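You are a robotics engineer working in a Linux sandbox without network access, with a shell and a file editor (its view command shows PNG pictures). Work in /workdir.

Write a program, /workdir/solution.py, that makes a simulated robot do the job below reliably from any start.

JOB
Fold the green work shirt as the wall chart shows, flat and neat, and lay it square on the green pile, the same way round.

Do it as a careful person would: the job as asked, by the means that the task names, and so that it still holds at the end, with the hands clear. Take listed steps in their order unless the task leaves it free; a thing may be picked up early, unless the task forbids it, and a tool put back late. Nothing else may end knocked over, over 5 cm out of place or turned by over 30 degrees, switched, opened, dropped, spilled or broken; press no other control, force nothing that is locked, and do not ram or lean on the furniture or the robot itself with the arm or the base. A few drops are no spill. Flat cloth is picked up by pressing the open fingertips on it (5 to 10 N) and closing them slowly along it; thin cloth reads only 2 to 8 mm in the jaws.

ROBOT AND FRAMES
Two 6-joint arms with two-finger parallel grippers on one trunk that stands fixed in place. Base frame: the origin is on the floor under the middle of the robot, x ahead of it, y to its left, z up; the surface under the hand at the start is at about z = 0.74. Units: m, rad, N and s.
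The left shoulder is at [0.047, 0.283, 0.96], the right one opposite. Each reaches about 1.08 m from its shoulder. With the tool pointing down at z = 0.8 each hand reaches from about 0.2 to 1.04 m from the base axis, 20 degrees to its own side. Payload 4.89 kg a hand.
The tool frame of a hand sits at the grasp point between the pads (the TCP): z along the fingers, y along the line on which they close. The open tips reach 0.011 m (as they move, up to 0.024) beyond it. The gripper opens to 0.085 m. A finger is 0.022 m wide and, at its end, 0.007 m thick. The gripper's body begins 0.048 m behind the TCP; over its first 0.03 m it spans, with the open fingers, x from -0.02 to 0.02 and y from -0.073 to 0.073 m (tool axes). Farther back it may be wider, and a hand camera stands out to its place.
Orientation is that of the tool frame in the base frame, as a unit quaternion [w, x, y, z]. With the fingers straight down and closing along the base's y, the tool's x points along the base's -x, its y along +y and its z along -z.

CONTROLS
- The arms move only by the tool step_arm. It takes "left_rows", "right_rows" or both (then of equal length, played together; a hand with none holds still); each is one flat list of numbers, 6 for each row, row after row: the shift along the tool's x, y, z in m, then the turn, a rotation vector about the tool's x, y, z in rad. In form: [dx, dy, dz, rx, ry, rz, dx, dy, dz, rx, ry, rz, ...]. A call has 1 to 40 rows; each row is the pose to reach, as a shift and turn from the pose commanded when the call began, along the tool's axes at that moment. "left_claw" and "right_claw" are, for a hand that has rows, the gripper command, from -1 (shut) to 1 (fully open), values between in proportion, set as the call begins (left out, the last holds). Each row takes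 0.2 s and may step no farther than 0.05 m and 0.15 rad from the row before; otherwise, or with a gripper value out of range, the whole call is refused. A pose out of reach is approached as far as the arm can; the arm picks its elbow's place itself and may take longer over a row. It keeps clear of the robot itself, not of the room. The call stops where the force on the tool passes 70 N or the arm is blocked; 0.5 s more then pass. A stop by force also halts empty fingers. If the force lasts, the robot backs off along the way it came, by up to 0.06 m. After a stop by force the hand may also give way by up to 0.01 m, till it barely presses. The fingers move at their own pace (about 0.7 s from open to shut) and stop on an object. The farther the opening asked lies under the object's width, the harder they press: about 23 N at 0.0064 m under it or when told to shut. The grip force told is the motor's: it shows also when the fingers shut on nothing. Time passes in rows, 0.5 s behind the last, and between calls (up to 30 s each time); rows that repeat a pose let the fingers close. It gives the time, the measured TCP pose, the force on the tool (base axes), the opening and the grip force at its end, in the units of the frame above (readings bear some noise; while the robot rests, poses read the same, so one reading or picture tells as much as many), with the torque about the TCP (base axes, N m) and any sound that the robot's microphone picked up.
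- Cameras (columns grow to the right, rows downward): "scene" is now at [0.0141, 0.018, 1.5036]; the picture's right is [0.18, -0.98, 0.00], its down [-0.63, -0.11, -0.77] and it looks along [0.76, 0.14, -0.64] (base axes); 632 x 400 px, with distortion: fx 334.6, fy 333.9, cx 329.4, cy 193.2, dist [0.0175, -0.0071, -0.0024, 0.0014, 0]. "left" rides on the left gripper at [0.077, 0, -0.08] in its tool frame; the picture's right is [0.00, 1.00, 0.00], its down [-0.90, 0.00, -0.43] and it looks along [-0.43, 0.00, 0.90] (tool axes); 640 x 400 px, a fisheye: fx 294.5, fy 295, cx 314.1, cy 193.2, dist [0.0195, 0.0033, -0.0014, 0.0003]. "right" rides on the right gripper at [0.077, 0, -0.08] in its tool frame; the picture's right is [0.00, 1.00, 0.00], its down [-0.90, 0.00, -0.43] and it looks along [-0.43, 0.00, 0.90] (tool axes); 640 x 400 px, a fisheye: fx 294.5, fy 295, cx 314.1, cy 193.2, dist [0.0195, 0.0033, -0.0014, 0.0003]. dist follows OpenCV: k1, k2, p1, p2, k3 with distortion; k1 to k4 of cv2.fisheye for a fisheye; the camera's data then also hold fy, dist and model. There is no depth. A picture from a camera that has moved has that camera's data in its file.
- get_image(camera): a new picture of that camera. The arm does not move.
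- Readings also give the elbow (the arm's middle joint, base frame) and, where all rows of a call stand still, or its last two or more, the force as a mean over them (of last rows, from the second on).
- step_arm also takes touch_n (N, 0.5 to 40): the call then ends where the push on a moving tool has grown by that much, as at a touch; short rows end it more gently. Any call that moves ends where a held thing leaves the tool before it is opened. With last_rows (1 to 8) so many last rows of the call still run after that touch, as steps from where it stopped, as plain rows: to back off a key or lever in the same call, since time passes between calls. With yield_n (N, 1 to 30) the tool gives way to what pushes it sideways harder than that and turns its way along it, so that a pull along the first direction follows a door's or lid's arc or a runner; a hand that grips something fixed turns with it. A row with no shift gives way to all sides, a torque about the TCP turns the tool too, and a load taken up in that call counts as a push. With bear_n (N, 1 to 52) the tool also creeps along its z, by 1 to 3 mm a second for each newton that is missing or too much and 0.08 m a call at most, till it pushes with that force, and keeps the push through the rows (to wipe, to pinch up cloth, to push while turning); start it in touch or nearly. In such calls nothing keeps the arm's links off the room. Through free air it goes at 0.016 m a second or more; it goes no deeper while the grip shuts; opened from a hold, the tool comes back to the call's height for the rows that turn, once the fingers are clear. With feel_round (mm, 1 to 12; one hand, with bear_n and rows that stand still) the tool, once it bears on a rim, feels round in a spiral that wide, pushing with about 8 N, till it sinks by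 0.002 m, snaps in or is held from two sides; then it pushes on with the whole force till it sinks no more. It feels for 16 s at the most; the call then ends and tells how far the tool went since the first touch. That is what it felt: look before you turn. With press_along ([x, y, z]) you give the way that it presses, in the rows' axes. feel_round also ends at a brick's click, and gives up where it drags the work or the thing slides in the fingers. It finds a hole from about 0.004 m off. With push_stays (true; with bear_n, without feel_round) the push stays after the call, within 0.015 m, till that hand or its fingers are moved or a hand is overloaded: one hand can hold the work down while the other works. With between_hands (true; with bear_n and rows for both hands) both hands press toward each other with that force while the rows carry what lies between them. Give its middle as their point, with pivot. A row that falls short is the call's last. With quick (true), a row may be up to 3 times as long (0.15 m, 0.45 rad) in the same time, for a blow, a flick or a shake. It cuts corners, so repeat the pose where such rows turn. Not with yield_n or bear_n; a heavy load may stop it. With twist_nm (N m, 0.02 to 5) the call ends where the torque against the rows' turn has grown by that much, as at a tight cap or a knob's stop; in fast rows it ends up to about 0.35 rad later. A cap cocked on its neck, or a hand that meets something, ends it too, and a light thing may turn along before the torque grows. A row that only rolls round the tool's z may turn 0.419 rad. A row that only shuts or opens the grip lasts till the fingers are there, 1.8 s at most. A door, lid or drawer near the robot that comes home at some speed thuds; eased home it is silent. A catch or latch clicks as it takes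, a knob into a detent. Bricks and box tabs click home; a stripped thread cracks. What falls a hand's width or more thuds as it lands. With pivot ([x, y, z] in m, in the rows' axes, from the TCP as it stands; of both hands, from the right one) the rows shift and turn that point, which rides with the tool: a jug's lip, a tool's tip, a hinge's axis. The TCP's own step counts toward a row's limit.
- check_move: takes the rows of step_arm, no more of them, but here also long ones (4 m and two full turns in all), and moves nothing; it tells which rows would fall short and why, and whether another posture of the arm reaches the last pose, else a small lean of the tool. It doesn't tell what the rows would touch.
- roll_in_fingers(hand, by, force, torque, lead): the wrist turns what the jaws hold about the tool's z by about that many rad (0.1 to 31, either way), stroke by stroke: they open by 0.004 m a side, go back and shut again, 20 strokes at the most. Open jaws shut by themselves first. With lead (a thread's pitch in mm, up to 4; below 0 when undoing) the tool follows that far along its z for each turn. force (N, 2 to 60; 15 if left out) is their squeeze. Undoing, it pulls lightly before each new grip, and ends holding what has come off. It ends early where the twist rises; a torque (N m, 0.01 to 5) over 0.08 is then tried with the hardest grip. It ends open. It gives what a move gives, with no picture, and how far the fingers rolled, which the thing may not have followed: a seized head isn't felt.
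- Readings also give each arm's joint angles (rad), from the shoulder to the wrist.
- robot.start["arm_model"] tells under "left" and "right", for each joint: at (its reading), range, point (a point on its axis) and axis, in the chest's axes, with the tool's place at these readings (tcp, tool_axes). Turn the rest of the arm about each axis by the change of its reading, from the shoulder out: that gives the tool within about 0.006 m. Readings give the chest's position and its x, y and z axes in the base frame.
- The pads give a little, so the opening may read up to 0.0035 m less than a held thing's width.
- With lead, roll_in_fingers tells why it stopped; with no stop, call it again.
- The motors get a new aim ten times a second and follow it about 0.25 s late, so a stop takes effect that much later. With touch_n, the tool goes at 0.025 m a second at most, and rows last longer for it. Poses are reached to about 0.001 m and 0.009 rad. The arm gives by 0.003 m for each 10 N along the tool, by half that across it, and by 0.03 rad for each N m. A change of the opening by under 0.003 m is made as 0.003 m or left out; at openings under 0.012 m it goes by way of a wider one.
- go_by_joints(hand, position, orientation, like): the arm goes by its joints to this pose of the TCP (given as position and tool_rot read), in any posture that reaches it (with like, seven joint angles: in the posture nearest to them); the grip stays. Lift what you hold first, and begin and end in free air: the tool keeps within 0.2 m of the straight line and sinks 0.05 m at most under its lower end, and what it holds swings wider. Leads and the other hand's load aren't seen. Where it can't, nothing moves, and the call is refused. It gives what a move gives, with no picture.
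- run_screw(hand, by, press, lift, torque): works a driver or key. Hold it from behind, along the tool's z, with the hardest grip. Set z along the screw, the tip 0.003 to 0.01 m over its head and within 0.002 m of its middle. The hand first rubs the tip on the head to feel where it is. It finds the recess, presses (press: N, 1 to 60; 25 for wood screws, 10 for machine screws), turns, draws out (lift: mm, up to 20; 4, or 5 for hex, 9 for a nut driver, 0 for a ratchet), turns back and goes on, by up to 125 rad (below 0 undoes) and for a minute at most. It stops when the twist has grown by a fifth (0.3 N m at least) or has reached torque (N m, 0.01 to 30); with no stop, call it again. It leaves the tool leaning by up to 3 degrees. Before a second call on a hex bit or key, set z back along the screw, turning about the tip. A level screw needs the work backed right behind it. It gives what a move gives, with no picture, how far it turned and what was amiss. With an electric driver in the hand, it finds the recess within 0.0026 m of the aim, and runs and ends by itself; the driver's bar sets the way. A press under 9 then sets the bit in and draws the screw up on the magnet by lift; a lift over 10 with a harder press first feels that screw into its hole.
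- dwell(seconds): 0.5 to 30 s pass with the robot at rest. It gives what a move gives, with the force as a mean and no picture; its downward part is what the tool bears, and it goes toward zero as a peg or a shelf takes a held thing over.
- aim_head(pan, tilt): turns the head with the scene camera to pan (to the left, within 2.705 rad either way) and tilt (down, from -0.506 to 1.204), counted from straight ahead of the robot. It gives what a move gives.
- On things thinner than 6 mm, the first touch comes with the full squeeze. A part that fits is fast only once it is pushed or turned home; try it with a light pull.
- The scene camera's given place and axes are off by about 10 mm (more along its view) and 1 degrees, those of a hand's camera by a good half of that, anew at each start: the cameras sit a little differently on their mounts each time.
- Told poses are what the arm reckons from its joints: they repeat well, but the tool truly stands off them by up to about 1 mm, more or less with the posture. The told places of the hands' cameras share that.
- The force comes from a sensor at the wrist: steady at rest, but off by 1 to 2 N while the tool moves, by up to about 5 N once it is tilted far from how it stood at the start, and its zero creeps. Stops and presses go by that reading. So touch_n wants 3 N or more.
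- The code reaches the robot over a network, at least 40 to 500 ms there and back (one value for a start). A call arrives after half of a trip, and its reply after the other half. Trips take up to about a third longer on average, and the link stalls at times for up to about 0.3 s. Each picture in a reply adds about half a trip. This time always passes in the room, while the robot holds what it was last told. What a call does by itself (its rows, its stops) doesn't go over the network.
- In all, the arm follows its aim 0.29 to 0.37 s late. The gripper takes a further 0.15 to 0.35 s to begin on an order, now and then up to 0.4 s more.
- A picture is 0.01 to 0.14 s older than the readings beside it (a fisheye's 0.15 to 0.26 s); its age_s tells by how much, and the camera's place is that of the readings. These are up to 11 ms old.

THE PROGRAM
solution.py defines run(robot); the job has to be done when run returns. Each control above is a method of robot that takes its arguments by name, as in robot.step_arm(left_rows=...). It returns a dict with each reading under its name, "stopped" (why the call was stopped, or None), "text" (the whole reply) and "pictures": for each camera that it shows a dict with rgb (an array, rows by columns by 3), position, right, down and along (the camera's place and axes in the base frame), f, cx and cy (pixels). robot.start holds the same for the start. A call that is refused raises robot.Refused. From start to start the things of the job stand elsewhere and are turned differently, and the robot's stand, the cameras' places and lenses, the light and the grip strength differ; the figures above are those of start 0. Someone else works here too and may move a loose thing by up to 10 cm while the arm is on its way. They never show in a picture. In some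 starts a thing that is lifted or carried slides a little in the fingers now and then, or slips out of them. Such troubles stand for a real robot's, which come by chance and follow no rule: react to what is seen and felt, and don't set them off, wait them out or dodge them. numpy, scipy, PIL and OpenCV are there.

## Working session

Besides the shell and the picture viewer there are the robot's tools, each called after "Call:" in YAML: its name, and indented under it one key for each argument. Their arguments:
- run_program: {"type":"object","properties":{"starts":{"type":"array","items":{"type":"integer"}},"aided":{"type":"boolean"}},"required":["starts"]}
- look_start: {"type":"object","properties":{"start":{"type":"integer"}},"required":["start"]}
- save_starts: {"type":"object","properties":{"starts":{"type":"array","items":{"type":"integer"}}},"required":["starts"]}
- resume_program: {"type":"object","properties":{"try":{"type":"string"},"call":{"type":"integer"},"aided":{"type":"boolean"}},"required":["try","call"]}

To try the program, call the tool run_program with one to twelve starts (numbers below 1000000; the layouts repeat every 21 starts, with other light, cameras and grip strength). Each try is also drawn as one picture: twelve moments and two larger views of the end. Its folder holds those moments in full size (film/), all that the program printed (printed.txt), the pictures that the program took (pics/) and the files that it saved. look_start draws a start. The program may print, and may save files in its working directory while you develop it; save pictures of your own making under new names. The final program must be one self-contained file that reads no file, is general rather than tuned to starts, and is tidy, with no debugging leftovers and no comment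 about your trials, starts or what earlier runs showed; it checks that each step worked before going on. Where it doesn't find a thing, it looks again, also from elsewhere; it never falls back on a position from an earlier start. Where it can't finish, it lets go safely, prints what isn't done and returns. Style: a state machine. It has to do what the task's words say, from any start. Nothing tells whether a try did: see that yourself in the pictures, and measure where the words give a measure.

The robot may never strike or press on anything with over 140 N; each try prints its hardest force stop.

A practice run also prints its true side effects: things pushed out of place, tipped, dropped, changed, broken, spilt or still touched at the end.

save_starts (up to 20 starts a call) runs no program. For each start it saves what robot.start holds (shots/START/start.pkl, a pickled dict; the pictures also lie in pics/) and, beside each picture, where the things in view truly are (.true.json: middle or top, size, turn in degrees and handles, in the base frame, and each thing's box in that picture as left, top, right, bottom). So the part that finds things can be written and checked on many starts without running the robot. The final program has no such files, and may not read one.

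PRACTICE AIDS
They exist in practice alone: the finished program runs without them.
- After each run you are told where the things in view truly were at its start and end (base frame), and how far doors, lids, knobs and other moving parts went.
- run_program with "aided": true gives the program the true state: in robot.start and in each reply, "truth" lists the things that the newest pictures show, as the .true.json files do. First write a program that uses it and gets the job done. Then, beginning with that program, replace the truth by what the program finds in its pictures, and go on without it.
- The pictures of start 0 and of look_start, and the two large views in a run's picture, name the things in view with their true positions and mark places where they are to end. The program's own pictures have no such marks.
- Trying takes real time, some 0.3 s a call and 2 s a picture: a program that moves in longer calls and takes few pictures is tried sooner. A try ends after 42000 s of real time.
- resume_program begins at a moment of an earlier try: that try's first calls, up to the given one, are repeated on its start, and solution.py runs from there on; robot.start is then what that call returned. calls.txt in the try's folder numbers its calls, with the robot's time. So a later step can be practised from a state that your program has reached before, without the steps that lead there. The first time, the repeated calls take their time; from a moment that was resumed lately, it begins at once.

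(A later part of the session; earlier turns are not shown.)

```bash
cd /workdir && cat sim/world.py
```

```text
import sys,json,pickle,os,numpy as np,cv2
from cloth import *
exec(open('/workdir/src/s1_geom.py').read())
exec(open('/workdir/dev/vis0.py').read())
def rays(c,W,H):
    u,v=np.meshgrid(np.arange(W),np.arange(H)); x,y=(u-c['cx'])/c['f'],(v-c['cy'])/c['fy']; k=c['dist']
    if c['model']=='fisheye':
        r=np.hypot(x,y)+1e-9; t=r.copy()
        for _ in range(4): t=r/(1+t*t*(k[0]+t*t*(k[1]+t*t*(k[2]+t*t*k[3]))))
        return np.dstack([x/r*np.sin(t),y/r*np.sin(t),np.cos(t)]).astype('f4')
    p=cv2.undistortPoints(np.dstack([x,y]).reshape(-1,1,2),np.eye(3),np.array(k)).reshape(H,W,2); d=np.dstack([p,x*0+1])
    return (d/np.linalg.norm(d,axis=2,keepdims=True)).astype('f4')
def tube(a,b,r,n=8):
    a,b=np.array(a,float),np.array(b,float); d=unit(b-a); e=unit(np.cross(d,[.31,.17,.9])); g=np.cross(d,e); L=norm(b-a); m=max(2,int(L/.06)+1)
    prof=[(-r,0),(-.7*r,.7*r)]+[(L*k/(m-1),r) for k in range(m)]+[(L+.7*r,.7*r),(L+r,0)]; an=np.arange(n)*2*np.pi/n
    P=np.vstack([a+d*t+q*(np.outer(np.cos(an),e)+np.outer(np.sin(an),g)) for t,q in prof])
    return P,np.array([t for i in range(len(prof)-1) for j in range(n) for t in([i*n+j,i*n+(j+1)%n,i*n+n+j],[i*n+(j+1)%n,i*n+n+(j+1)%n,i*n+n+j])])
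def slab(c,R,hs,st=.03):
    P=[];T=[];o=0
    for ax in range(3):
        i,j=(ax+1)%3,(ax+2)%3; a,b=[np.linspace(-hs[k],hs[k],int(2*hs[k]/st)+2) for k in(i,j)]
        for sg in(-1,1):
            q=np.zeros((len(a),len(b),3)); q[...,ax]=sg*hs[ax]; q[...,i]=a[:,None]; q[...,j]=b; k=np.arange(len(a)*len(b)).reshape(len(a),-1)+o
            T+=[np.stack([k[:-1,:-1],k[1:,:-1],k[1:,1:]],-1).reshape(-1,3),np.stack([k[:-1,:-1],k[1:,1:],k[:-1,1:]],-1).reshape(-1,3)]; P.append(q.reshape(-1,3)); o+=k.size
    return np.vstack(P)@R.T+c,np.vstack(T)
COL=np.array([[0,0,0],[62,110,75],[62,110,75],[35,33,33],[200,200,200],[90,130,205],[200,60,55],[230,230,225],[60,60,70],[30,62,40]],'f4')
def shade(P,T):
    N=np.zeros_like(P); fn=np.cross(P[T[:,1]]-P[T[:,0]],P[T[:,2]]-P[T[:,0]])
    for k in range(3): np.add.at(N,T[:,k],fn)
    return .5+.55*abs(N@unit([-.35,.45,.8]))/(np.linalg.norm(N,axis=1)+1e-12)
HEAP={}
def heap(par,seed):
    fn='/tmp/heap_%s_%d.npy'%('_'.join('%s%g'%k for k in sorted(par.items())),seed)
    if not os.path.exists(fn):
        rg=np.random.RandomState(seed); c=Cloth(**par); c.x[:,2]=.745; c.set_boxes([([0,0,.64],[2,2,.1],0,.5)]); k=c.at(rg.uniform(.01,.05)*(1 if seed<100 else -1),rg.uniform(.50,.54)); c.w[k]=0
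        for v,T in(((0,0,.5),1.3),((0,0,0),1),((0,0,-.2),2.2),((.11,rg.uniform(-.02,.02),-.1),1.7)):
            c.v[k,:3]=v
            for _ in range(round(T/.02)): c.frame()
        c.w[k]=1
        for _ in range(60): c.frame()
        x=c.x.copy(); x[:,:2]-=(x[:,:2].max(0)+x[:,:2].min(0))/2; np.save(fn,x)
    return np.load(fn)
class Sim:
    class Refused(Exception): pass
    def __init__(s,n,out=None,seed=None,par={},bias=1.,mut=.5):
        seed=n if seed is None else seed; s.rg=rg=np.random.RandomState(seed); s.out=out; s.t=0; s.warn=[]; s.film=[]; s.ncall=0; s.slips=[]
        st=pickle.load(open(f'/workdir/shots/{n%21}/start.pkl','rb')); T={}
        for cam in('scene','left','right'): T.update({t['name']:t for t in json.load(open(f'/workdir/shots/{n%21}/pics/000_{cam}.true.json'))['things'] if t['name'] not in T or t['centre'][2]>T[t['name']]['centre'][2]})
        T.setdefault('folded green shirt',{1:dict(centre=[.705,-.725],yaw=-92),6:dict(centre=[.657,-.5],yaw=-100)}.get(n%21))
        cl=T['red clamp']['centre']; s.xf,s.yp=cl[0]-.26,cl[1]-.021; s.yw=s.yp-1.054; p=T['folded green shirt']; s.pile=(vec(*p['centre'][:2]),np.radians(p['yaw']+90)); s.mut=mut
        s.parts=[(vec(s.xf+a,s.yp+b,.75),r,k) for a,b,r,k in((.26,.021,.018,6),(.14,.021,.016,7),(.08,.091,.024,7),(.195,.091,.022,8),(.32,.091,.018,7))]; s.rub=np.zeros(5)
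        s.par={'Lb':.014,'mu':.35,'th':.0033,**par}; s.c=c=Cloth(**s.par); sh=T['green work shirt']; a=angle_of(vec(*sh['neck'][:2])-sh['centre'][:2])
        c.x[:,:3]=heap(s.par,seed%7+(100 if seed>=1000 else 0))[:,:3]@turn([0,0,a]).T+[*sh['centre'][:2],0]; s.boxes(); s.quiet=99
        s.cams={k:{q:v for q,v in st['pictures'][k].items() if q!='rgb'} for k in st['pictures']}; s.ray={}
        s.err={k:(rg.randn(3)*.0035*bias*(1.7 if k=='scene' else 1),turn(rg.randn(3)*.006*bias*(1.7 if k=='scene' else 1))) for k in s.cams}
        s.head=st['head pan, tilt']; s.cmd={h:(vec(*st[h+'_position']),tool_frame(0.)) for h in HANDS}; s.f1=dict(s.cmd); s.pose=dict(s.cmd)
        s.wid={h:.085 for h in HANDS}; s.goal=dict(s.wid); s.gt={h:0 for h in HANDS}; s.grip={h:None for h in HANDS}; s.minw={h:0 for h in HANDS}; s.lost=False
        s.wood=cv2.GaussianBlur(rg.randn(1500,1500).astype('f4'),(0,0),5,sigmaY=1.5)*.35+1; s.pilemesh=None
        s.start=s.reply(pictures={k:s.picture(k) for k in s.cams})
    def boxes(s):
        s.c.set_boxes([([s.xf+.5,0,.70],[.5,2,.04],0,s.mut),([*s.pile[0],.73],[.172,.14,.049],s.pile[1],.6),([s.xf+1,0,1],[.2,2,1],0,.3),([.5,s.yw-.2,1],[1,.2,1],0,.3),([-.13,0,.4],[.3,.6,.4],0,.3)]+[(p-[0,0,.02],[r,r,.03],0,.4) for p,r,k in s.parts])
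    def say(s,m):
        if not any(w.split(' @')[0]==m.split(' @')[0] for w in s.warn[-6:]): s.warn.append('%s @%.1f'%(m,s.t))
    def ground(s,p):
        d=(p[:2]-s.pile[0])@turn([0,0,s.pile[1]])[:2,:2]
        return .779 if abs(d[0])<.175 and abs(d[1])<.143 else .74 if p[0]>s.xf else 0
    def press(s,h,pose=None):
        p,R=pose or s.pose[h]; F=0
        for sg in(-1,1):
            t=p+R@[0,sg*(s.wid[h]/2+.003),.024-.013*(s.wid[h]/.085)**2]; g=s.ground(t)
            if t[2]<g+.04 and not s.grip[h]:
                k=(np.hypot(*(s.c.x[:,:2]-t[:2]).T)<.015)&(s.c.x[:,2]<g+.16); lay=[]
                for u in s.c.uv[k]:
                    if all(norm(u-v)>.032 for v in lay): lay.append(u)
                g+=min(len(lay)*.0028,.02)
            F=max(F,(g-t[2])/.0003)
        return F
    def close(s,h):
        p,R=s.pose[h]; c=s.c; a=s.wid[h]/2+.003; tip=p+R@[0,0,.024-.013*(s.wid[h]/.085)**2]; F=s.press(h)
        if F>1:
            ey=unit(R[:,1]*[1,1,0]); ex=np.cross(ey,[0,0,-1]); Q=np.c_[ex,ey,[0,0,1]]; tip[2]=s.ground(tip); l=(c.x[:,:3]-tip)@Q
            k=np.where((abs(l[:,0])<.0115)&(abs(l[:,1])<a+.003)&(l[:,2]<.13)&(l[:,2]>-.004)&(c.w>0))[0]
            if len(k) and np.ptp(l[k,1])>.008:
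                l=l[k]; l[:,2]=np.minimum(l[:,2],.012+.3*(l[:,2]-.012)); s.grip[h]=dict(k=k,l=l,a=a,Q=R.T@Q,o=R.T@(tip-p),x0=(c.x[k,:3]-p)@R); c.w[k]=0
                s.minw[h]=min(.0015+.0005*len(k),.02)
    def tick(s):
        c=s.c; busy=False; s.t+=.02
        for h in HANDS:
            for src,dst in((s.cmd,s.f1),(s.f1,s.pose)):
                (p,R),(p0,R0)=src[h],dst[h]
                if norm(p-p0)>2e-5 or abs(R-R0).max()>1e-4: dst[h]=(p0+(p-p0)*.24,R0@turn(turn_between(R0,R)*.24)); busy|=bool(s.grip[h])
            if s.t>s.gt[h]:
                w=s.wid[h]; g=max(s.goal[h],s.minw[h])
                if s.goal[h]<.01 and w>.012 and not s.grip[h] and s.gt[h]>=0: s.close(h); s.gt[h]=-1; g=s.minw[h]
                s.wid[h]=w+np.clip(g-w,-.0016,.0024); busy|=w!=s.wid[h] and bool(s.grip[h])
                if s.grip[h] and s.goal[h]>.012 and s.wid[h]>s.minw[h]+.006: s.drop(h)
            G=s.grip[h]
            if G and s.slips and s.t>s.slips[0] and s.pose[h][0][2]>.85: s.slips.pop(0); s.drop(h); s.lost=True; s.say('SLIP'); G=None
            if G:
                u=np.clip((s.wid[h]-s.minw[h])/(2*G['a']-.006-s.minw[h]),0,1); cs=.13+.87*u; sn=np.sqrt(1-cs*cs); l=G['l']; y=np.clip(l[:,1]/G['a'],-1,1)
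                q=np.c_[l[:,0],l[:,1]*cs+np.clip(y*3,-1,1)*l[:,2]*sn*.7,(1-abs(y))*G['a']*sn+l[:,2]*(cs+.3*sn)]@G['Q'].T+G['o']; q=q+(G['x0']-q)*max(0,4*u-3)
                p,R=s.pose[h]; c.v[G['k'],:3]=(p+q@R.T-c.x[G['k'],:3])/.02
        if all(s.grip.values()):
            a,b=[s.grip[h]['k'] for h in HANDS]; ex=(np.linalg.norm(c.x[a][:,None,:3]-c.x[b][:,:3],axis=2)-np.linalg.norm(c.uv[a][:,None]-c.uv[b],axis=2)).max(); s.taut=ex
            if ex>.012: s.say('overstretch %d'%(ex*100))
            if ex>.035: s.drop(RIGHT); s.lost=True
        if busy: s.quiet=0
        if s.quiet<25:
            c.imp[:]=0; c.near=.13 if all(s.grip.values()) and min(s.pose[h][0][2] for h in HANDS)>1.4 else c.h*1.05; c.frame(); v=np.linalg.norm(c.v,axis=1); s.quiet=s.quiet+1 if v.mean()<.012 and np.percentile(v,98)<.05 else 0
            s.rub+=np.hypot(*c.imp[15::3,:2].T)*.02
    def drop(s,h): s.c.w[s.grip[h]['k']]=1; s.grip[h]=None; s.minw[h]=0; s.quiet=0
    def idle(s,T):
        for _ in range(round(T/.02)): s.tick()
    def shape(s,h,pose=None):
        p,R=pose or s.pose[h]; return [x[0] for x in arm_shape(h,p,R[None])]
    def check(s):
        B={}
        for h in HANDS:
            b,d,sw,roll=s.shape(h,s.cmd[h]); B[h]=b; r=BALL_RADII-.004
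            if d>.815: s.say(f'{h} REACH')
            if abs(sw)>.97: s.say(f'{h} wrist singular')
            if abs(roll)>3.05: s.say(f'{h} ROLL limit')
            if (b[:-1,2]-r[:-1]<[s.ground(q) for q in b[:-1]]).any(): s.say(f'{h} HITS table/pile')
            if (b[:,0]+r>s.xf+.8).any() or (b[:,1]-r<s.yw).any(): s.say(f'{h} HITS wall')
            if ((b[:,1]+r>s.yp+.18)&(b[:,0]+r>s.xf+.42)&(b[:,0]-r<s.xf+.62)&(b[:,2]-r<.96)).any(): s.say(f'{h} HITS sign')
            if ((b[:,0]-r<.17)&(b[:,2]-r<.8)).any(): s.say(f'{h} HITS platform')
            for p,q,k in s.parts:
                if (np.linalg.norm(b-p,axis=1)<r+q).any() or norm(s.cmd[h][0]-p-[0,0,.015])<q+.02: s.say(f'{h} HITS part')
        if (np.linalg.norm(B[LEFT][:,None]-B[RIGHT],axis=2)-r-r[:,None]).min()<0: s.say('ARMS COLLIDE')
    def step_arm(s,quick=False,bear_n=None,touch_n=None,press_along=None,**k):
        rows={h:np.reshape(k[h+'_rows'],(-1,6)) for h in HANDS if h+'_rows' in k}; m=3 if quick else 1; n=len(next(iter(rows.values()))); assert 1<=n<=40 and not(quick and bear_n)
        for r in rows.values():
            q=np.vstack([np.zeros(6),r]); assert len(r)==n and np.linalg.norm(np.diff(q[:,:3],axis=0),axis=1).max()<=.05*m+1e-9,'shift'
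            assert all(norm(turn_between(turn(a[3:]),turn(b[3:])))<=.15*m+1e-9 for a,b in zip(q,q[1:])),'turn'
        s.idle(.2); s.lost=False; s.ncall+=1; o=dict(s.cmd); stop=None
        if bear_n:
            for _ in range(150):
                go=[h for h in rows if abs(s.press(h,s.cmd[h])-bear_n)>1]
                if not go: break
                for h in go:
                    p,R=s.cmd[h]; s.cmd[h]=(p+R@(vec(0,0,1) if press_along is None else vec(*press_along))*(.0004 if s.press(h,s.cmd[h])<bear_n else -.0004),R)
                s.tick()
            s.idle(.2); o=dict(s.cmd)
        for h in rows:
            if h+'_claw' in k:
                g=(k[h+'_claw']+1)*.0425
                if g!=s.goal[h]: s.goal[h]=g; s.gt[h]=s.t+.3
        for i in range(n):
            a=dict(s.cmd); b={h:(o[h][0]+o[h][1]@r[i,:3],o[h][1]@turn(r[i,3:])) for h,r in rows.items()}; rv={h:turn_between(a[h][1],b[h][1]) for h in rows}
            N=max(10,int(max(norm(b[h][0]-a[h][0]) for h in rows)/.0005)) if touch_n else 10
            for j in range(1,N+1):
                for h in rows: s.cmd[h]=(a[h][0]+(b[h][0]-a[h][0])*j/N,a[h][1]@turn(rv[h]*j/N))
                s.tick()
                if touch_n and max(s.press(h,s.cmd[h]) for h in rows)>touch_n: stop='touch'; break
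            if i==0 and not any(r[0].any() and abs(r[0]).max()>1e-6 for r in rows.values()) and any(h+'_claw' in k for h in rows):
                while any(abs(s.wid[h]-max(s.goal[h],s.minw[h]))>1e-6 for h in rows): s.tick()
            s.check()
            for h in rows:
                if s.press(h)>30: s.say(f'{h} presses hard')
            if s.lost: stop='the held thing left the tool'
            if stop: break
        s.idle(.7); return s.reply(stopped=stop)
    def check_move(s,**k): return s.reply()
    def dwell(s,seconds): s.idle(seconds+.4); return s.reply()
    def aim_head(s,pan,tilt): s.head=[pan,tilt]; s.idle(1.2); return s.reply()
    def get_image(s,camera): s.idle(.24); p=s.picture(camera); s.idle(.26); return s.reply(pictures={camera:p})
    def reply(s,**k):
        r={'stopped':None,'time':s.t,'head pan, tilt':s.head,'pictures':{},'text':'',**k}
        for h in HANDS:
            p,R=s.pose[h]; q=Rotation.from_matrix(R).as_quat(); F=s.press(h)
            r.update({h+'_position':list((p+[0,0,min(F,30)*.0003]).round(4)),h+'_tool_rot':list(q[[3,0,1,2]].round(3)),h+'_gripper_width':round(s.wid[h],4),h+'_finger_force':20.*(s.goal[h]<.01),h+'_wrist_force':[0,0,F-(.8 if s.grip[h] else 0)]})
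        return r
    def meshes(s,arms=True):
        c=s.c; M=[(c.x[:,:3].astype(float),c.T,1,c.uv)]
        if s.pilemesh is None:
            k=((abs(c.uv[:,0])<.152)&(c.uv[:,1]>.297))[c.T].all(1); uv=np.clip(c.uv,[-.14,.31],[.14,1]); R=turn([0,0,s.pile[1]])
            s.pilemesh=[(np.c_[uv[:,1]-.487,-uv[:,0],uv[:,0]*0+.779]@R.T+[*s.pile[0],0],c.T[k],2,uv),(*slab(vec(*s.pile[0],.758)-R[:,0]*.017,R,[.158,.139,.018]),9,None),(*slab(vec(*s.pile[0],.75),R,[.176,.141,.009]),9,None),(*slab(vec(s.xf+.205,s.yp+.4,.741),np.eye(3),[.17,.245,.001]),5,None),(*slab(vec(s.xf+.47,s.yp+.39,.845),turn([0,.35,0]),[.002,.2,.11]),7,None),(*slab(vec(-.03,0,.79),np.eye(3),[.2,.6,.01],.08),8,None)]+[(*slab(p,np.eye(3),[r*.8,r,.01]),k,None) for p,r,k in s.parts]
        M+=s.pilemesh
        for h in HANDS if arms else():
            b=s.shape(h)[0]; p,R=s.pose[h]; w=s.wid[h]/2; e=.024-.013*(w/.0425)**2
            M+=[(*tube(b[i],b[j],r),k,None) for i,j,r,k in((0,2,.055,4),(2,3,.06,5),(3,7,.04,4),(7,9,.04,5),(9,10,.04,8),(10,12,.036,8))]+[(*slab(p-R[:,2]*.085,R,[.018,.04,.035],.02),3,None)]
            for g in(-1,1): M+=[(*slab(p+R@[0,g*(w+.0035),e-.022],R,[.011,.0035,.022],.012),3,None),(*tube(p+R@[0,g*(w+.018),e-.048],p+R@[0,g*.04,-.085],.012),3,None)]
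        return M
    def render(s,c,W,H,arms=True,debug=False):
        key=(c['f'],W)
        if key not in s.ray: s.ray[key]=rays(c,W,H)
        D=s.ray[key]@np.array([c['right'],c['down'],c['along']],'f4'); o=c['position'].astype('f4'); zb=np.full((H,W),9,'f4'); im=np.zeros((H,W,3),'f4')+[78,78,60]
        for ax,val,col in((0,s.xf+.8,[170,165,155]),(1,s.yw,[150,148,140]),(2,.74,None)):
            t=(val-o[ax])/(D[...,ax]+1e-9); X,Y=o[0]+t*D[...,0],o[1]+t*D[...,1]; k=(t>0)&(t<zb)
            if col is None: k&=(X>s.xf)&(Y<s.yp+.85); col=(cv2.remap(s.wood,(Y*500+750).astype('f4'),(X*500).astype('f4'),1)[k][:,None]*np.array([175,135,95],'f4'))
            zb[k]=t[k]; im[k]=col
        out=np.zeros((H,W,4),'f4'); Ps=[];As=[];Ts=[];n=0
        for P,T,k,uv in s.meshes(arms): Ps.append(P); Ts.append(T+n); n+=len(P); As.append(np.c_[P[:,:2]*0 if uv is None else uv,shade(P,T),np.full(len(P),k)])
        P=np.vstack(Ps); d=P-c['position']; r=np.linalg.norm(d,axis=1)
        if c['model']=='fisheye':
            x,y,z=d@c['right'],d@c['down'],d@c['along']; q=np.hypot(x,y)+1e-9; t=np.arctan2(q,z); k=c['dist']; g=t*(1+t*t*(k[0]+t*t*(k[1]+t*t*k[2])))/q; u,v=x*g*c['f']+c['cx'],y*g*c['fy']+c['cy']; r[t>1.5]=-1
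        else: u,v=project(c,P); r[(u==-1)&(v==-1)]=-1
        T=np.ascontiguousarray(np.vstack(Ts),'i4'); raster(f4(np.c_[u,v,r]),f4(np.vstack(As)),T,T.size,zb,out,W,H)
        m=out[...,3]!=0; a=out[m]; k=np.round(abs(a[:,3])).astype(int); col=COL[k]; x,y=a[:,0],a[:,1]-.479; r=np.hypot(x,y); front=a[:,3]<0
        col[((k==1)&front|(k==2))&(r<.052+.009*np.sin(12*np.arctan2(y,x)))&((r>.022)|(r<.009))]=[205,200,180]
        if debug: col[(k==1)&~front]=[70,120,150]; col[k==2]=[120,120,60]; col[(k==1)&((a[:,1]<.012)|(abs(abs(x)-.143)<.002))]*=1.6
        im[m]=col*a[:,2:3]
        if debug: e=cv2.dilate(zb,np.ones((3,3)))-zb; im[(e>.0028)&m&(e>.006*zb)]*=.55
        else:
            if c['model']=='fisheye': im[s.ray[key][...,2]<np.cos(1.13)]=0
            im=cv2.GaussianBlur(im,(0,0),.7)+s.rg.standard_normal((H,W,1))*2
        return np.clip(im,0,255).astype('u1')
    def picture(s,k):
        c=dict(s.cams[k])
        if k=='scene':
            a,t=s.head; R=turn([0,0,a]); c['position']=R@[.02,0,0]+[0,0,1.503]; A=np.array([[0,-1,0],[-np.sin(t),0,-np.cos(t)],[np.cos(t),0,-np.sin(t)]])@R.T
        else: p,R=s.pose[k]; c['position']=p+R@[.077,0,-.08]; A=np.array([[0,1,0],[-.9027,0,-.4302],[-.4302,0,.9027]])@R.T
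        c['right'],c['down'],c['along']=A; t=dict(c); e,E=s.err[k]; t['position']=c['position']+e@A; t['right'],t['down'],t['along']=E@A
        c['rgb']=s.render(t,632 if k=='scene' else 640,400)
        if s.out and s.t>0 and os.environ.get('PICS'): cv2.imwrite('%s/%03d_%s.png'%(s.out,s.ncall,k),c['rgb'][...,::-1])
        return c
    def snap(s,tag='',view='top',at=None,zoom=1.):
        g=vec(s.xf+.33,s.yp-.47,.74) if at is None else vec(*at)
        if view=='top': A=np.array([[0,-1,0],[-1,0,0],[0,0,-1.]]); d=2.5
        else: a,t={'front':(0,.25),'side':(-1.5,.12),'iso':(-.6,.55)}[view]; A=np.array([[0,-1,0],[-np.sin(t),0,-np.cos(t)],[np.cos(t),0,-np.sin(t)]])@turn([0,0,a]).T; d=2.5; g=g+[0,0,.3*(at is None)]
        im=s.render(dict(position=g-A[2]*d,right=A[0],down=A[1],along=A[2],f=1000.*zoom,fy=1000.*zoom,cx=230,cy=180,dist=np.zeros(5),model='radial'),460,360,False,True)
        for h in HANDS:
            p,R=s.pose[h]; q=[(x-g+A[2]*d)@A.T for x in(p+R[:,2]*.02,p-R[:,2]*.06,p-R[:,2]*.06+R[:,0]*.04)]; q=np.int32([x[:2]/x[2]*1000*zoom+[230,180] for x in q]); cv2.polylines(im,[q],False,(255,0,0) if h==LEFT else (255,0,255),2)
        cv2.putText(im,'%s %.0fs'%(tag,s.t),(4,16),0,.5,(255,255,0),1); s.film.append(im)
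    def score(s):
        x=s.c.x; R=turn([0,0,s.pile[1]])[:2,:2]; uv=s.c.uv; a,b,n=s.c.at(0,.35),s.c.at(0,.6),s.c.at(0,.652); yaw=angle_of(x[b]-x[a]); q=(x[:,:2]-s.pile[0])@R
        ed=np.array([-.18-q[:,0].min(),q[:,0].max()-.18,-.143-q[:,1].min(),q[:,1].max()-.143])*1000; (_,wh,an)=cv2.minAreaRect(x[:,:2].copy()); hull=cv2.contourArea(cv2.convexHull(x[:,:2].copy()))
        k=(abs(uv[:,0])<.1)&(uv[:,1]>.35); top=np.median(x[k,2]); up=x[k,2].mean()>x[(abs(uv[:,0])<.1)&(uv[:,1]<.27),2].mean()
        ok=up and abs(ed).max()<25 and abs(min(wh)-.286)<.025 and abs(max(wh)-.36)<.025 and abs(wrap(yaw-s.pile[1]))<.3 and x[:,2].max()-top<.019 and hull/wh[0]/wh[1]>.88
        return '%s up=%d size %.0fx%.0f fill %.2f edges(n,f,r,l) %s yaw %.1f collar %.0f bump %.0f t=%.0f rub %s'%('OK ' if ok else 'BAD',up,min(wh)*1000,max(wh)*1000,hull/wh[0]/wh[1],ed.round(),np.degrees(wrap(yaw-s.pile[1])),q[n,1]*1000,(x[:,2].max()-top)*1000,s.t,s.rub.max().round(3))
def sheet(ims,fn,cols=4):
    ims=list(ims)
    while len(ims)%cols: ims.append(ims[0]*0)
    cv2.imwrite(fn,np.vstack([np.hstack(ims[i:i+cols]) for i in range(0,len(ims),cols)])[...,::-1])
if __name__=='__main__':
    import time
    t=time.time(); s=Sim(10); print(time.time()-t,np.ptp(s.c.x,axis=0)); t=time.time(); s.picture('left'); print(time.time()-t)
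    for v in('top','front','side','iso'): s.snap(v,v)
    sheet([cv2.resize(s.start['pictures'][k]['rgb'][::g,::g],(460,360)) for k,g in(('scene',1),('left',-1),('right',-1))]+s.film,'/workdir/pics/a.png')
```

View /workdir/pics/b.png

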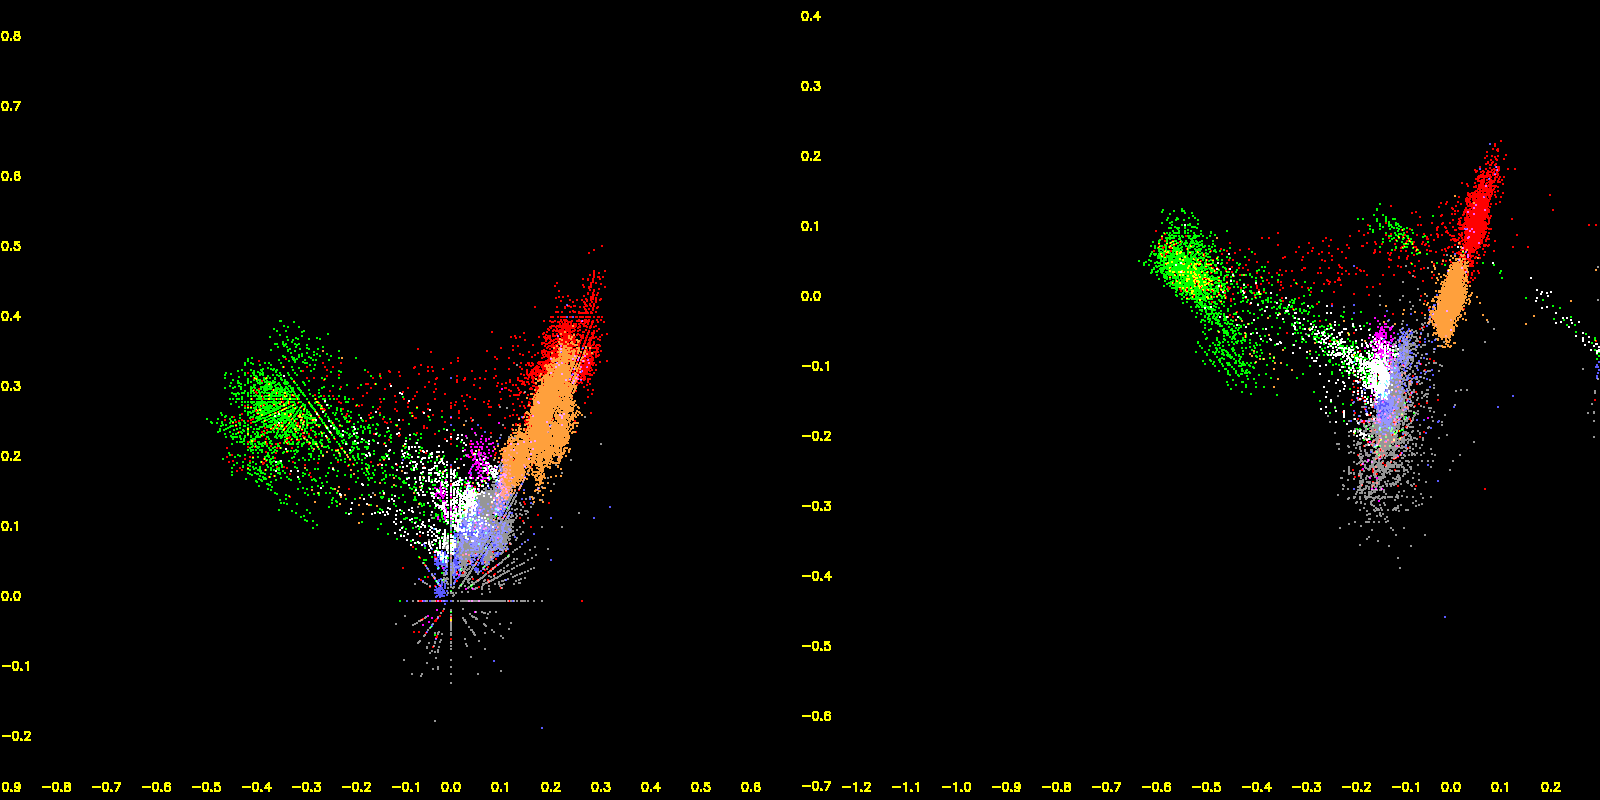

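```bash
cd /workdir && cat dev/util.py dev/vis0.py dev/c1.py dev/c2.py sim/x0.py sim/x1.py sim/x2.py sim/cloth.py; ls runs runs/005_start0 runs/005_start0/pics
```

```text
import json, pickle, numpy as np, cv2
def load(path):
    c = json.load(open(path + '.json'))
    for k in ('position','right','down','along','dist'): c[k] = np.array(c[k], float)
    c['rgb'] = cv2.imread(path + '.png')[:, :, ::-1].copy()
    return c
def project(c, P):
    d = P - c['position']
    x, y, z = d @ c['right'], d @ c['down'], d @ c['along']
    k = c['dist']
    if c['model'] == 'fisheye':
        r = np.hypot(x, y) + 1e-12; th = np.arctan2(r, z); t2 = th*th
        s = th * (1 + t2*(k[0] + t2*(k[1] + t2*(k[2] + t2*k[3])))) / r
        u, v = x*s, y*s; ok = th < 1.15
    else:
        ok = z > 1e-3; z = np.maximum(z, 1e-3); x = x/z; y = y/z; r2 = x*x + y*y
        ok &= r2 < 2.2
        s = 1 + r2*(k[0] + r2*(k[1] + r2*k[4]))
        u = x*s + 2*k[2]*x*y + k[3]*(r2 + 2*x*x); v = y*s + k[2]*(r2 + 2*y*y) + 2*k[3]*x*y
    return np.where(ok, u*c['f'] + c['cx'], -1), np.where(ok, v*c['fy'] + c['cy'], -1)
def ortho(c, x0=0.1, x1=1.3, y0=-1.05, y1=0.75, res=0.002, z=0.74):
    X, Y = np.meshgrid(np.arange(x1, x0, -res), np.arange(y1, y0, -res), indexing='ij')
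    u, v = project(c, np.dstack([X, Y, X*0 + z]))
    return cv2.remap(c['rgb'], u.astype('f4'), v.astype('f4'), cv2.INTER_CUBIC)
def grid(im, x0=0.1, x1=1.3, y0=-1.05, y1=0.75, res=0.002):
    for x in np.arange(np.ceil(x0*10), x1*10)/10:
        r = int((x1-x)/res); im[r:r+1, ::4] = 255; cv2.putText(im, '%.1f' % x, (0, r), 0, .4, (255,255,0))
    for y in np.arange(np.ceil(y0*10), y1*10)/10:
        r = int((y1-y)/res); im[::4, r:r+1] = 255; cv2.putText(im, '%.1f' % y, (r, 10), 0, .4, (255,255,0))
    return im
def save(n, im): cv2.imwrite('/workdir/pics/%s.png' % n, np.ascontiguousarray(im[:, :, ::-1]))
def project(c, P):
    d = P - c['position']
    x, y, z = d @ c['right'], d @ c['down'], d @ c['along']
    k = c['dist']
    if c['model'] == 'fisheye':
        r = np.hypot(x, y) + 1e-12; th = np.arctan2(r, z); t2 = th*th
        s = th * (1 + t2*(k[0] + t2*(k[1] + t2*(k[2] + t2*k[3])))) / r
        u, v = x*s, y*s; ok = th < 1.15
    else:
        ok = z > 1e-3; z = np.maximum(z, 1e-3); x = x/z; y = y/z; r2 = x*x + y*y
        ok &= r2 < 2.2
        s = 1 + r2*(k[0] + r2*(k[1] + r2*k[4]))
        u = x*s + 2*k[2]*x*y + k[3]*(r2 + 2*x*x); v = y*s + k[2]*(r2 + 2*y*y) + 2*k[3]*x*y
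    return np.where(ok, u*c['f'] + c['cx'], -1), np.where(ok, v*c['fy'] + c['cy'], -1)
def green(rgb):
    f = cv2.GaussianBlur(rgb, (0, 0), 0.8).astype('f4') + 2
    return (f[..., 1] > 1.15 * f[..., 0]) & (f[..., 1] > 1.05 * f[..., 2])
def green_points(c, x0, x1, y0, y1, z=0.745, res=0.003):
    X, Y = np.meshgrid(np.arange(x0, x1, res), np.arange(y0, y1, res), indexing='ij')
    u, v = project(c, np.dstack([X, Y, X*0 + z]))
    m = cv2.remap(green(c['rgb']).astype('u1'), u.astype('f4'), v.astype('f4'), cv2.INTER_NEAREST)
    m = cv2.morphologyEx(m, cv2.MORPH_OPEN, np.ones((3, 3), 'u1'))
    n, lab, st, _ = cv2.connectedComponentsWithStats(m)
    if n < 2: return np.zeros((0, 2))
    k = lab == 1 + np.argmax(st[1:, 4])
    return np.c_[X[k], Y[k]]
import sys,glob,json,time; sys.path.insert(0,'/workdir/dev')
from util import *
n=int(sys.argv[1]); ims=[]
for f in sorted(glob.glob(f'runs/005_start{n}/pics/*_left.png')+glob.glob(f'runs/005_start{n}/pics/*_right.png'))[:9]:
    c=load(f[:-4]); o=ortho(c,.2,1.2,-.8,1.,res=.002); g=np.log(o.astype('f4').mean(2)+8); h=cv2.GaussianBlur(g,(0,0),1.5)-cv2.GaussianBlur(g,(0,0),8)
    im=np.clip(128+h*2500,0,255).astype('u1'); im=cv2.cvtColor(im,cv2.COLOR_GRAY2RGB); cv2.putText(im,f[-13:],(5,25),0,.8,(255,0,0),2); ims.append(im if len(ims)!=5 else o)
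ims=[ims[i] for i in(0,1,2,4,5,6)]
save('b',np.vstack([np.hstack(ims[i:i+2]) for i in (0,2,4)]))
import sys,glob,json,time; sys.path.insert(0,'/workdir/dev')
from util import *
LAY="0:.34,.43; 1:.39,.08; 2:.29,.08; 3:.29,.38; 4:.24,.43; 5:.19,.38; 6:.34,.33; 7:.24,.48; 8:.19,.38; 9:.44,.03; 10:.19,.38; 11:.39,.18; 12:.29,.18; 13:.29,.38; 14:.24,.33; 15:.29,.38; 16:.34,.33; 17:.19,.38; 18:.34,.43; 19:.34,.33; 20:.24,.33"
LAY={int(s.split(':')[0]):eval(s.split(':')[1]) for s in LAY.split(';')}
im=np.zeros((800,1600,3),'u1'); rg=np.random.RandomState(0)
for n in range(23):
  xf,yp=LAY[n%21]
  for cam in('left','right'):
    c=load(f'shots/{n}/pics/000_{cam}'); f=np.log(cv2.GaussianBlur(c['rgb'],(0,0),1.).astype('f4')+2); T={t['name']:t for t in json.load(open(f'shots/{n}/pics/000_{cam}.true.json'))['things']}
    def samp(lo,hi,N=150):
        P=rg.uniform(lo,hi,(N,3)); u,v=project(c,P); k=(u>0)&(u<639)&(v>0)&(v<399)&(np.hypot(u-320,v-200)<300); q=f[v[k].astype(int),u[k].astype(int)]; return q
    W=np.vstack([samp([xf+.03,yp-.55,.74],[xf+.15,yp-.05,.74]),samp([xf+.03,yp-.15,.74],[xf+.5,yp-.05,.74])]); ref=np.median(W,0) if len(W)>10 else None
    if ref is None: continue
    print(n,cam,np.round([ref[0]-ref[1],ref[1]-ref[2],np.exp(ref[1])],2),end=' | ')
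    S=[(W,(255,160,60)),(samp([xf+.8,yp-1,.76],[xf+.8,yp,.8]),(150,150,150)),(samp([xf,yp-1.054,.76],[xf+.7,yp-1.054,.85]),(90,90,255)),(samp([xf-.1,yp-.8,.74],[xf-.04,yp,.74]),(255,0,255)),(samp([xf+.1,yp-1.03,.74],[xf+.75,yp-1.0,.74]),(255,0,0))]
    if 'folded green shirt' in T:
        p=np.array(T['folded green shirt']['centre']); p[2]=.779; S+=[(samp(p-[.1,.1,0],p+[.1,.1,0]),(0,255,0))]; q=samp(p-[.04,.04,0],p+[.04,.04,0]); S+=[(q[q[:,1]>=np.percentile(q[:,1],60)],(255,255,255))] if len(q)>10 else []
    for q,col in S:
        for off,r in((0,np.zeros(3)),(800,ref)):
            d=q-r; x=((d[:,0]-d[:,1])*500+(450 if not off else 650)).astype(int); y=(-(d[:,1]-d[:,2])*700+(600 if not off else 300)).astype(int); k=(x>=0)&(x<799)&(y>=0)&(y<799); im[y[k],x[k]+off]=col
for t in np.arange(-1.2,1,.1):
    for off,x0,y0 in((0,450,600),(800,650,300)):
        if 0<=x0+t*500<800: cv2.putText(im,'%.1f'%t,(int(off+x0+t*500)-10,790),0,.4,(255,255,0))
        cv2.putText(im,'%.1f'%t,(off,int(y0-t*700)),0,.4,(255,255,0))
save('b',cv2.dilate(im,np.ones((2,2))))
from world import *
exec(open('/workdir/src/s3_motion.py').read())
def setup(n,**k):
    s=Sim(n,**k); r=Room(); r.front,r.back,r.wall,r.left,r.tall=s.xf,s.xf+.8,s.yw,s.yp,s.yp+.15
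    r.right=s.pile[0][1]+.143*np.cos(s.pile[1])+.18*abs(np.sin(s.pile[1])); return s,r,Arms(s,r)
def flat(s,o,u,up=1):
    c=s.c; w=-left_of(u)*up; c.x[:,:2]=o+c.uv[:,1:]*u+c.uv[:,:1]*w; c.x[:,2]=.79; c.v[:]=0; s.quiet=0; s.idle(1.5)
def P(s,a,l):
    c=s.c; k=np.argsort(np.hypot(*(c.uv-[a,l]).T))[:5]; A=np.c_[c.uv[k]-[a,l],np.ones(5)]; return np.linalg.lstsq(A,c.x[k,:2],rcond=None)[0][2]
def Z(s,p): return s.ground(p)-TABLE+.027
def go(arms,paths,n=1,opening=.045,**k):
    cost,short,ex=arms.choose_yaws(paths); paths={h:[a.turned(ex[h]) for a in p] for h,p in paths.items()}
    if short>.002: print('short %.3f'%short)
    arms.pinch({h:p[0] for h,p in paths.items()},opening); return {h:p[1:] for h,p in paths.items()}
def rel(arms,hs,back=(0,0)):
    arms.move({h:[arms.here(h,(*back,.01)),arms.here(h,(*back,.12))] for h in hs},{h:.05 for h in hs},wait=4,speed=.3)
def bend(t,z,t0,g):
    """fold coordinate t over the line t0 (t>t0 goes on top), layers mirrored about height g"""
    r=g-z; L=np.pi*np.maximum(r,.001); a=np.clip((t-t0+L/2)/L,0,1)*np.pi; o=t-t0-L/2
    return np.where(t<t0-L/2,t,np.where(o>0,t0-L/2-o,t0-L/2+r*np.sin(a))),g-r*np.cos(a)
def packet(s,at,yaw,up,l0=.305,z0=.745):
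    c=s.c; a,l=c.uv.T.copy(); z=a*0; g=.0036
    a,z=bend(a,z,.1425,g); a,z=bend(-a,z,.144,g*1.7); a=-a
    if l0: l,z=bend(-l,z,-l0,z.max()+g*.7); l=-l
    l=l-.479
    if up: a=-a; z=z.max()-z
    e=heading(yaw); c.x[:,:2]=at+np.outer(l,e)+np.outer(a,left_of(e)); c.x[:,2]=z+z0; c.v[:]=0; s.quiet=0; s.idle(1.)
def F(s,u,v): return s.pile[0]+u*heading(s.pile[1])+v*left_of(heading(s.pile[1]))
from x0 import *
n=int(sys.argv[1]); s,r,arms=setup(n,par=eval(sys.argv[2]) if len(sys.argv)>2 else {})
flat(s,vec(r.front+.27,r.left-.03),vec(0,-1)); s.snap('flat')
H,S=P(s,-.143,.02),P(s,-.143,.61); d=norm(H-S); y=r.left-.05; X=r.front+.06
xs=min(X+.52,.97)
pa={h:[Aim(above(p,Z(s,p)),np.pi/2,level=True),Aim(above(p,.15),np.pi/2),Aim(above([xs,q],.57),np.pi/2),Aim(above([xs-.08,q],.45),np.pi/2),Aim(above([X+.06,q],.07),np.pi/2),Aim(above([X,q],Z(s,vec(X,q))+.012),np.pi/2)] for h,p,q in((LEFT,H,y),(RIGHT,S,y-d))}
pa=go(arms,pa); arms.move({h:p[:2] for h,p in pa.items()},rest=2); s.snap('hang','front'); s.snap('hang','side')
arms.move({h:p[2:] for h,p in pa.items()},speed=.24); s.snap('laid'); rel(arms,HANDS,(-.01,0)); s.snap('rel')
# second side
f0,f1=P(s,-.143,0),P(s,-.143,.62); u=unit(f1-f0); w=left_of(u); o=f0+w*.29
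def arc(p,ths,lean=.6,end=0.):
    t=(p-o)@u; R=(p-o)@w; out=[Aim(above(p,Z(s,p)),angle_of(w)-np.pi/2,level=True)]
    for th in ths:
        q=o+u*t+w*(R*np.cos(th)+end*th/np.pi); out.append(Aim(above(q,max(Z(s,q)+.016,.015+.85*R*np.sin(th))),out[0].yaw,w*lean*(th/np.pi)**2))
    return out
ths=np.linspace(0,np.pi,7)[1:]
pa=go(arms,{LEFT:arc(P(s,.215,.02),ths),RIGHT:arc(P(s,.325,.475),ths)})
arms.move({h:p[:3] for h,p in pa.items()},speed=.24); s.snap('mid','side',(*o,.8),2)
arms.move({h:p[3:] for h,p in pa.items()},speed=.24); s.snap('end'); rel(arms,HANDS,-w*.03); s.snap('side2',at=(*(f0+u*.33+w*.14),.74),zoom=1.5)
# hem up
m=(P(s,-.143,0)+P(s,.143,0))/2; u=unit(P(s,0,.6)-P(s,0,0)); w=left_of(u); top=P(s,0,.652)+u*.013; o2=top-u*.375; best=None
for sg in(1,-1):
    pa={}
    for h in HANDS:
        p=m+u*.022+w*.118*sg*SIDE[h]; R=(o2-p)@u; out=[Aim(above(p,Z(s,p)),angle_of(u)-np.pi/2,level=True)]
        for th in ths:
            q=p+u*(R-R*np.cos(th)); out.append(Aim(above(q,max(Z(s,q)+.025,.015+.8*R*np.sin(th))),out[0].yaw,-u*.6*(th/np.pi)**2))
        pa[h]=out
    c=arms.choose_yaws(pa)[0]
    if best is None or c<best[0]: best=c,sg,pa
pa=go(arms,best[2]); arms.move({h:p[:3] for h,p in pa.items()},speed=.24); s.snap('mid','iso'); arms.move({h:p[3:] for h,p in pa.items()},speed=.24); rel(arms,HANDS,u*.03); s.snap('hem',at=(*(top-u*.18),.74),zoom=2)
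np.save('/tmp/pack.npy',s.c.x-[*(top-u*.18),0,0]); print(s.score(),s.warn)
from x0 import *
film=[]
def start(n,**k):
    s,r,arms=setup(n,**k); c=s.c; c.x[:]=np.load('/tmp/pack.npy')+[r.front+.21,r.left-.4,0,0]; s.quiet=0; s.idle(.5); s.film=film; return s,r,arms
def corners(s):
    x=s.c.x; return x[:,0].min(),x[:,0].max(),x[:,1].min(),x[:,1].max()
def pose(s):
    a,b=P(s,0,.36),P(s,0,.6); return angle_of(b-a)
def F(s,u,v): return s.pile[0]+u*heading(s.pile[1])+v*left_of(heading(s.pile[1]))
def V1(n,close,direct=True):
    s,r,arms=start(n); x0,x1,y0,y1=corners(s); pa={}; e=heading(s.pile[1])
    for h,x in((LEFT,x0+.025),(RIGHT,x1-.025)):
        p=vec(x,y1-.025); w=(x1-x0)/2-.025; v=w*SIDE[h]; Y=close-np.pi/2+s.pile[1]
        pa[h]=[Aim(above(p,.035),close,level=True),Aim(above(p+[0,-.08],.22),close),Aim(above(F(s,.2,v),.42),Y),Aim(above(F(s,.16,v),.36),Y),Aim(above(F(s,-.1,v),.11),Y),Aim(above(F(s,-.155,v),.085),Y)]
    pa=go(arms,pa); arms.move({h:p[:2] for h,p in pa.items()},speed=.3); s.snap('hang','side',(*F(s,0,0),.95),1.7); arms.move({h:p[2:4] for h,p in pa.items()},speed=.24); s.snap('hang','side',(*F(s,0,0),.95),1.7); arms.move({h:p[4:] for h,p in pa.items()},speed=.2); rel(arms,HANDS)
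    s.snap('V1',at=(*s.pile[0],.74),zoom=2); s.snap('V1','iso',at=(*s.pile[0],.78),zoom=2); print(s.score(),s.warn)
def V3(n,close):
    s,r,arms=start(n); x0,x1,y0,y1=corners(s); p=vec((x0+x1)/2,y1-.025); Y=close-np.pi/2+s.pile[1]; v=0
    pa={RIGHT:[Aim(above(p,.035),close,level=True),Aim(above(p+[0,-.08],.22),close),Aim(above(F(s,.2,v),.42),Y),Aim(above(F(s,.16,v),.36),Y),Aim(above(F(s,-.1,v),.11),Y),Aim(above(F(s,-.155,v),.085),Y)]}
    pa=go(arms,pa); arms.move({h:p[:2] for h,p in pa.items()},speed=.3); s.snap('hang','front',(*F(s,0,0),.95),1.7); arms.move({h:p[2:4] for h,p in pa.items()},speed=.24); s.snap('hang','iso',(*F(s,0,0),.95),1.7); arms.move({h:p[4:] for h,p in pa.items()},speed=.2); rel(arms,[RIGHT])
    s.snap('V3',at=(*s.pile[0],.74),zoom=2); s.snap('V3','iso',at=(*s.pile[0],.78),zoom=2); print(s.score(),s.warn)
if __name__=='__main__':
    V1(7,0.); V1(7,np.pi/2); V3(7,0.); V3(7,np.pi/2); sheet(film,'/workdir/pics/a.png')
import numpy as np, cv2
from scipy.spatial import Delaunay
from kern import *
HALF=np.array([[.2375,0],[.2375,.40],[.283,.375],[.36,.495],[.2375,.595],[.085,.648],[.072,.665],[.04,.652]])
OUT=np.vstack([HALF,(HALF*[-1,1])[::-1]])
def mesh(h):
    P=[]
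    for a,b in zip(OUT,np.roll(OUT,-1,0)):
        n=max(1,round(np.linalg.norm(b-a)/h)); P+=[a+(b-a)*k/n for k in range(n)]
    c=(OUT*1000).astype('f4'); hx=.475/round(.475/h)
    for j,y in enumerate(np.arange(0,.7,h*.866)):
        for x in np.arange(-40,40)*hx-.2375+(j%2)*hx/2:
            if cv2.pointPolygonTest(c,(x*1000,y*1000),True)>h*480: P.append([x,y])
    P=np.array(P); T=Delaunay(P).simplices
    u,v=P[T[:,1]]-P[T[:,0]],P[T[:,2]]-P[T[:,0]]; ar=u[:,0]*v[:,1]-u[:,1]*v[:,0]
    k=np.array([cv2.pointPolygonTest(c,tuple(P[t].mean(0)*1000),True)>.5 for t in T])&(abs(ar)>1e-6)
    T=T[k]; T[ar[k]<0]=T[ar[k]<0][:,::-1]
    return P,T
def f4(a): return np.ascontiguousarray(np.c_[a,np.zeros((len(a),4-a.shape[1]))],'f4')
class Cloth:
    def __init__(s,h=.0165,Lb=.02,mu=.5,th=.0036,dt=.000667,damp=1.5):
        s.uv,T=mesh(h); s.T=np.ascontiguousarray(T,'i4'); s.n=n=len(s.uv); s.h=h; s.mu=mu; s.th=th; s.dt=dt; s.damp=damp
        s.r=f4(s.uv); s.x=s.r.copy(); s.p=s.x.copy(); s.v=s.x*0; s.w=np.ones(n,'f4'); rg=np.random.RandomState(0)
        ed={}
        for t in T:
            for k in range(3): ed.setdefault(tuple(sorted((t[k],t[k-1]))),[]).append(t[k-2])
        E=list(ed); rg.shuffle(E); s.E=np.array(E,'i4'); s.L=np.linalg.norm(s.uv[s.E[:,0]]-s.uv[s.E[:,1]],axis=1).astype('f4')
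        cot=lambda u,v:(u@v)/abs(u[0]*v[1]-u[1]*v[0]); B=[];K=[];A=[]; U=s.uv; av=cv2.contourArea(OUT.astype('f4'))/n
        for a,b in E:
            if len(ed[a,b])==2:
                c,d=ed[a,b]; e=U[b]-U[a]; c1,c2,c3,c4=cot(e,U[c]-U[a]),cot(e,U[d]-U[a]),cot(-e,U[c]-U[b]),cot(-e,U[d]-U[b])
                k=np.array([c3+c4,c1+c2,-c1-c3,-c2-c4]); ar=(e@e)/2*(1/(c1+c3)+1/(c2+c4))
                B.append([a,b,c,d]); K.append(k); A.append(1/(k@k+av*ar/(9.81*Lb**3*dt*dt)))
        s.B=np.array(B,'i4'); s.Bk=np.array(K,'f4'); s.Ba=np.array(A,'f4')
        s.head=np.zeros(32768,'i4'); s.nxt=np.zeros(n,'i4'); s.pr=np.zeros(400000,'i4'); s.ci=np.zeros(800000,'i4'); s.cv=np.zeros((400000,4),'f4')
        s.set_boxes([]); s.near=h*1.05
    def set_boxes(s,bs):
        o=[]
        for c,hs,yaw,mu in bs:
            r=min(.012,min(hs)); o+=[[*c,0],[*(np.array(hs)-r),r+s.th/2],[np.cos(yaw),np.sin(yaw),mu,0]]
        s.bx=np.array(o,'f4').reshape(-1,4); s.imp=s.bx*0
    def frame(s):
        m=broad(s.x,s.r,s.n,s.T,s.T.size,s.head,s.nxt,s.pr,399990,s.th+.007,s.near**2,s.w); ns=round(.004/s.dt)
        for k in range(5):
            s.nc=narrow(s.x,s.w,s.T,s.pr,m,s.ci,s.cv,s.th+.0025)
            steps(ns,s.x,s.p,s.v,s.w,s.n,s.E,s.L,len(s.E),s.B,s.Bk,s.Ba,len(s.B),s.ci,s.cv,s.nc,s.bx,len(s.bx),s.dt,1-s.damp*s.dt,s.th,s.mu,s.imp)
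        s.m=m
    def at(s,a,l): return int(np.argmin(np.hypot(s.uv[:,0]-a,s.uv[:,1]-l)))
if __name__=='__main__':
    import time
    c=Cloth(); print(c.n,len(c.T)); c.x[:,2]=.745; c.set_boxes([([0,0,.64],[2,2,.1],0,.5)]); k=c.at(0,.53); c.w[k]=0
    for vz,T in ((.3,2.5),(0,2),(-.15,4.8),(0,2)):
        c.v[k]=[0,0,vz,0]; t=time.time()
        for _ in range(round(T/.02)): c.frame()
        print((time.time()-t)/T,c.m//2,c.nc//2,c.x.min(0),c.x.max(0),abs(c.v).max(),abs(c.v).mean())
runs:
003_start0
004_start13
004_start15
004_start3
005_start0
005_start10
005_start13
005_start14
005_start15
005_start16
005_start19
005_start3
005_start4
005_start5
005_start6
005_start7

runs/005_start0:
calls.txt
film
film.png
log.txt
pics
printed.txt
solution.py

runs/005_start0/pics:
000_left.json
000_left.png
000_right.json
000_right.png
000_scene.json
000_scene.png
003_left.json
003_left.png
010_right.json
010_right.png
016_scene.json
016_scene.png
021_left.json
021_left.png
```

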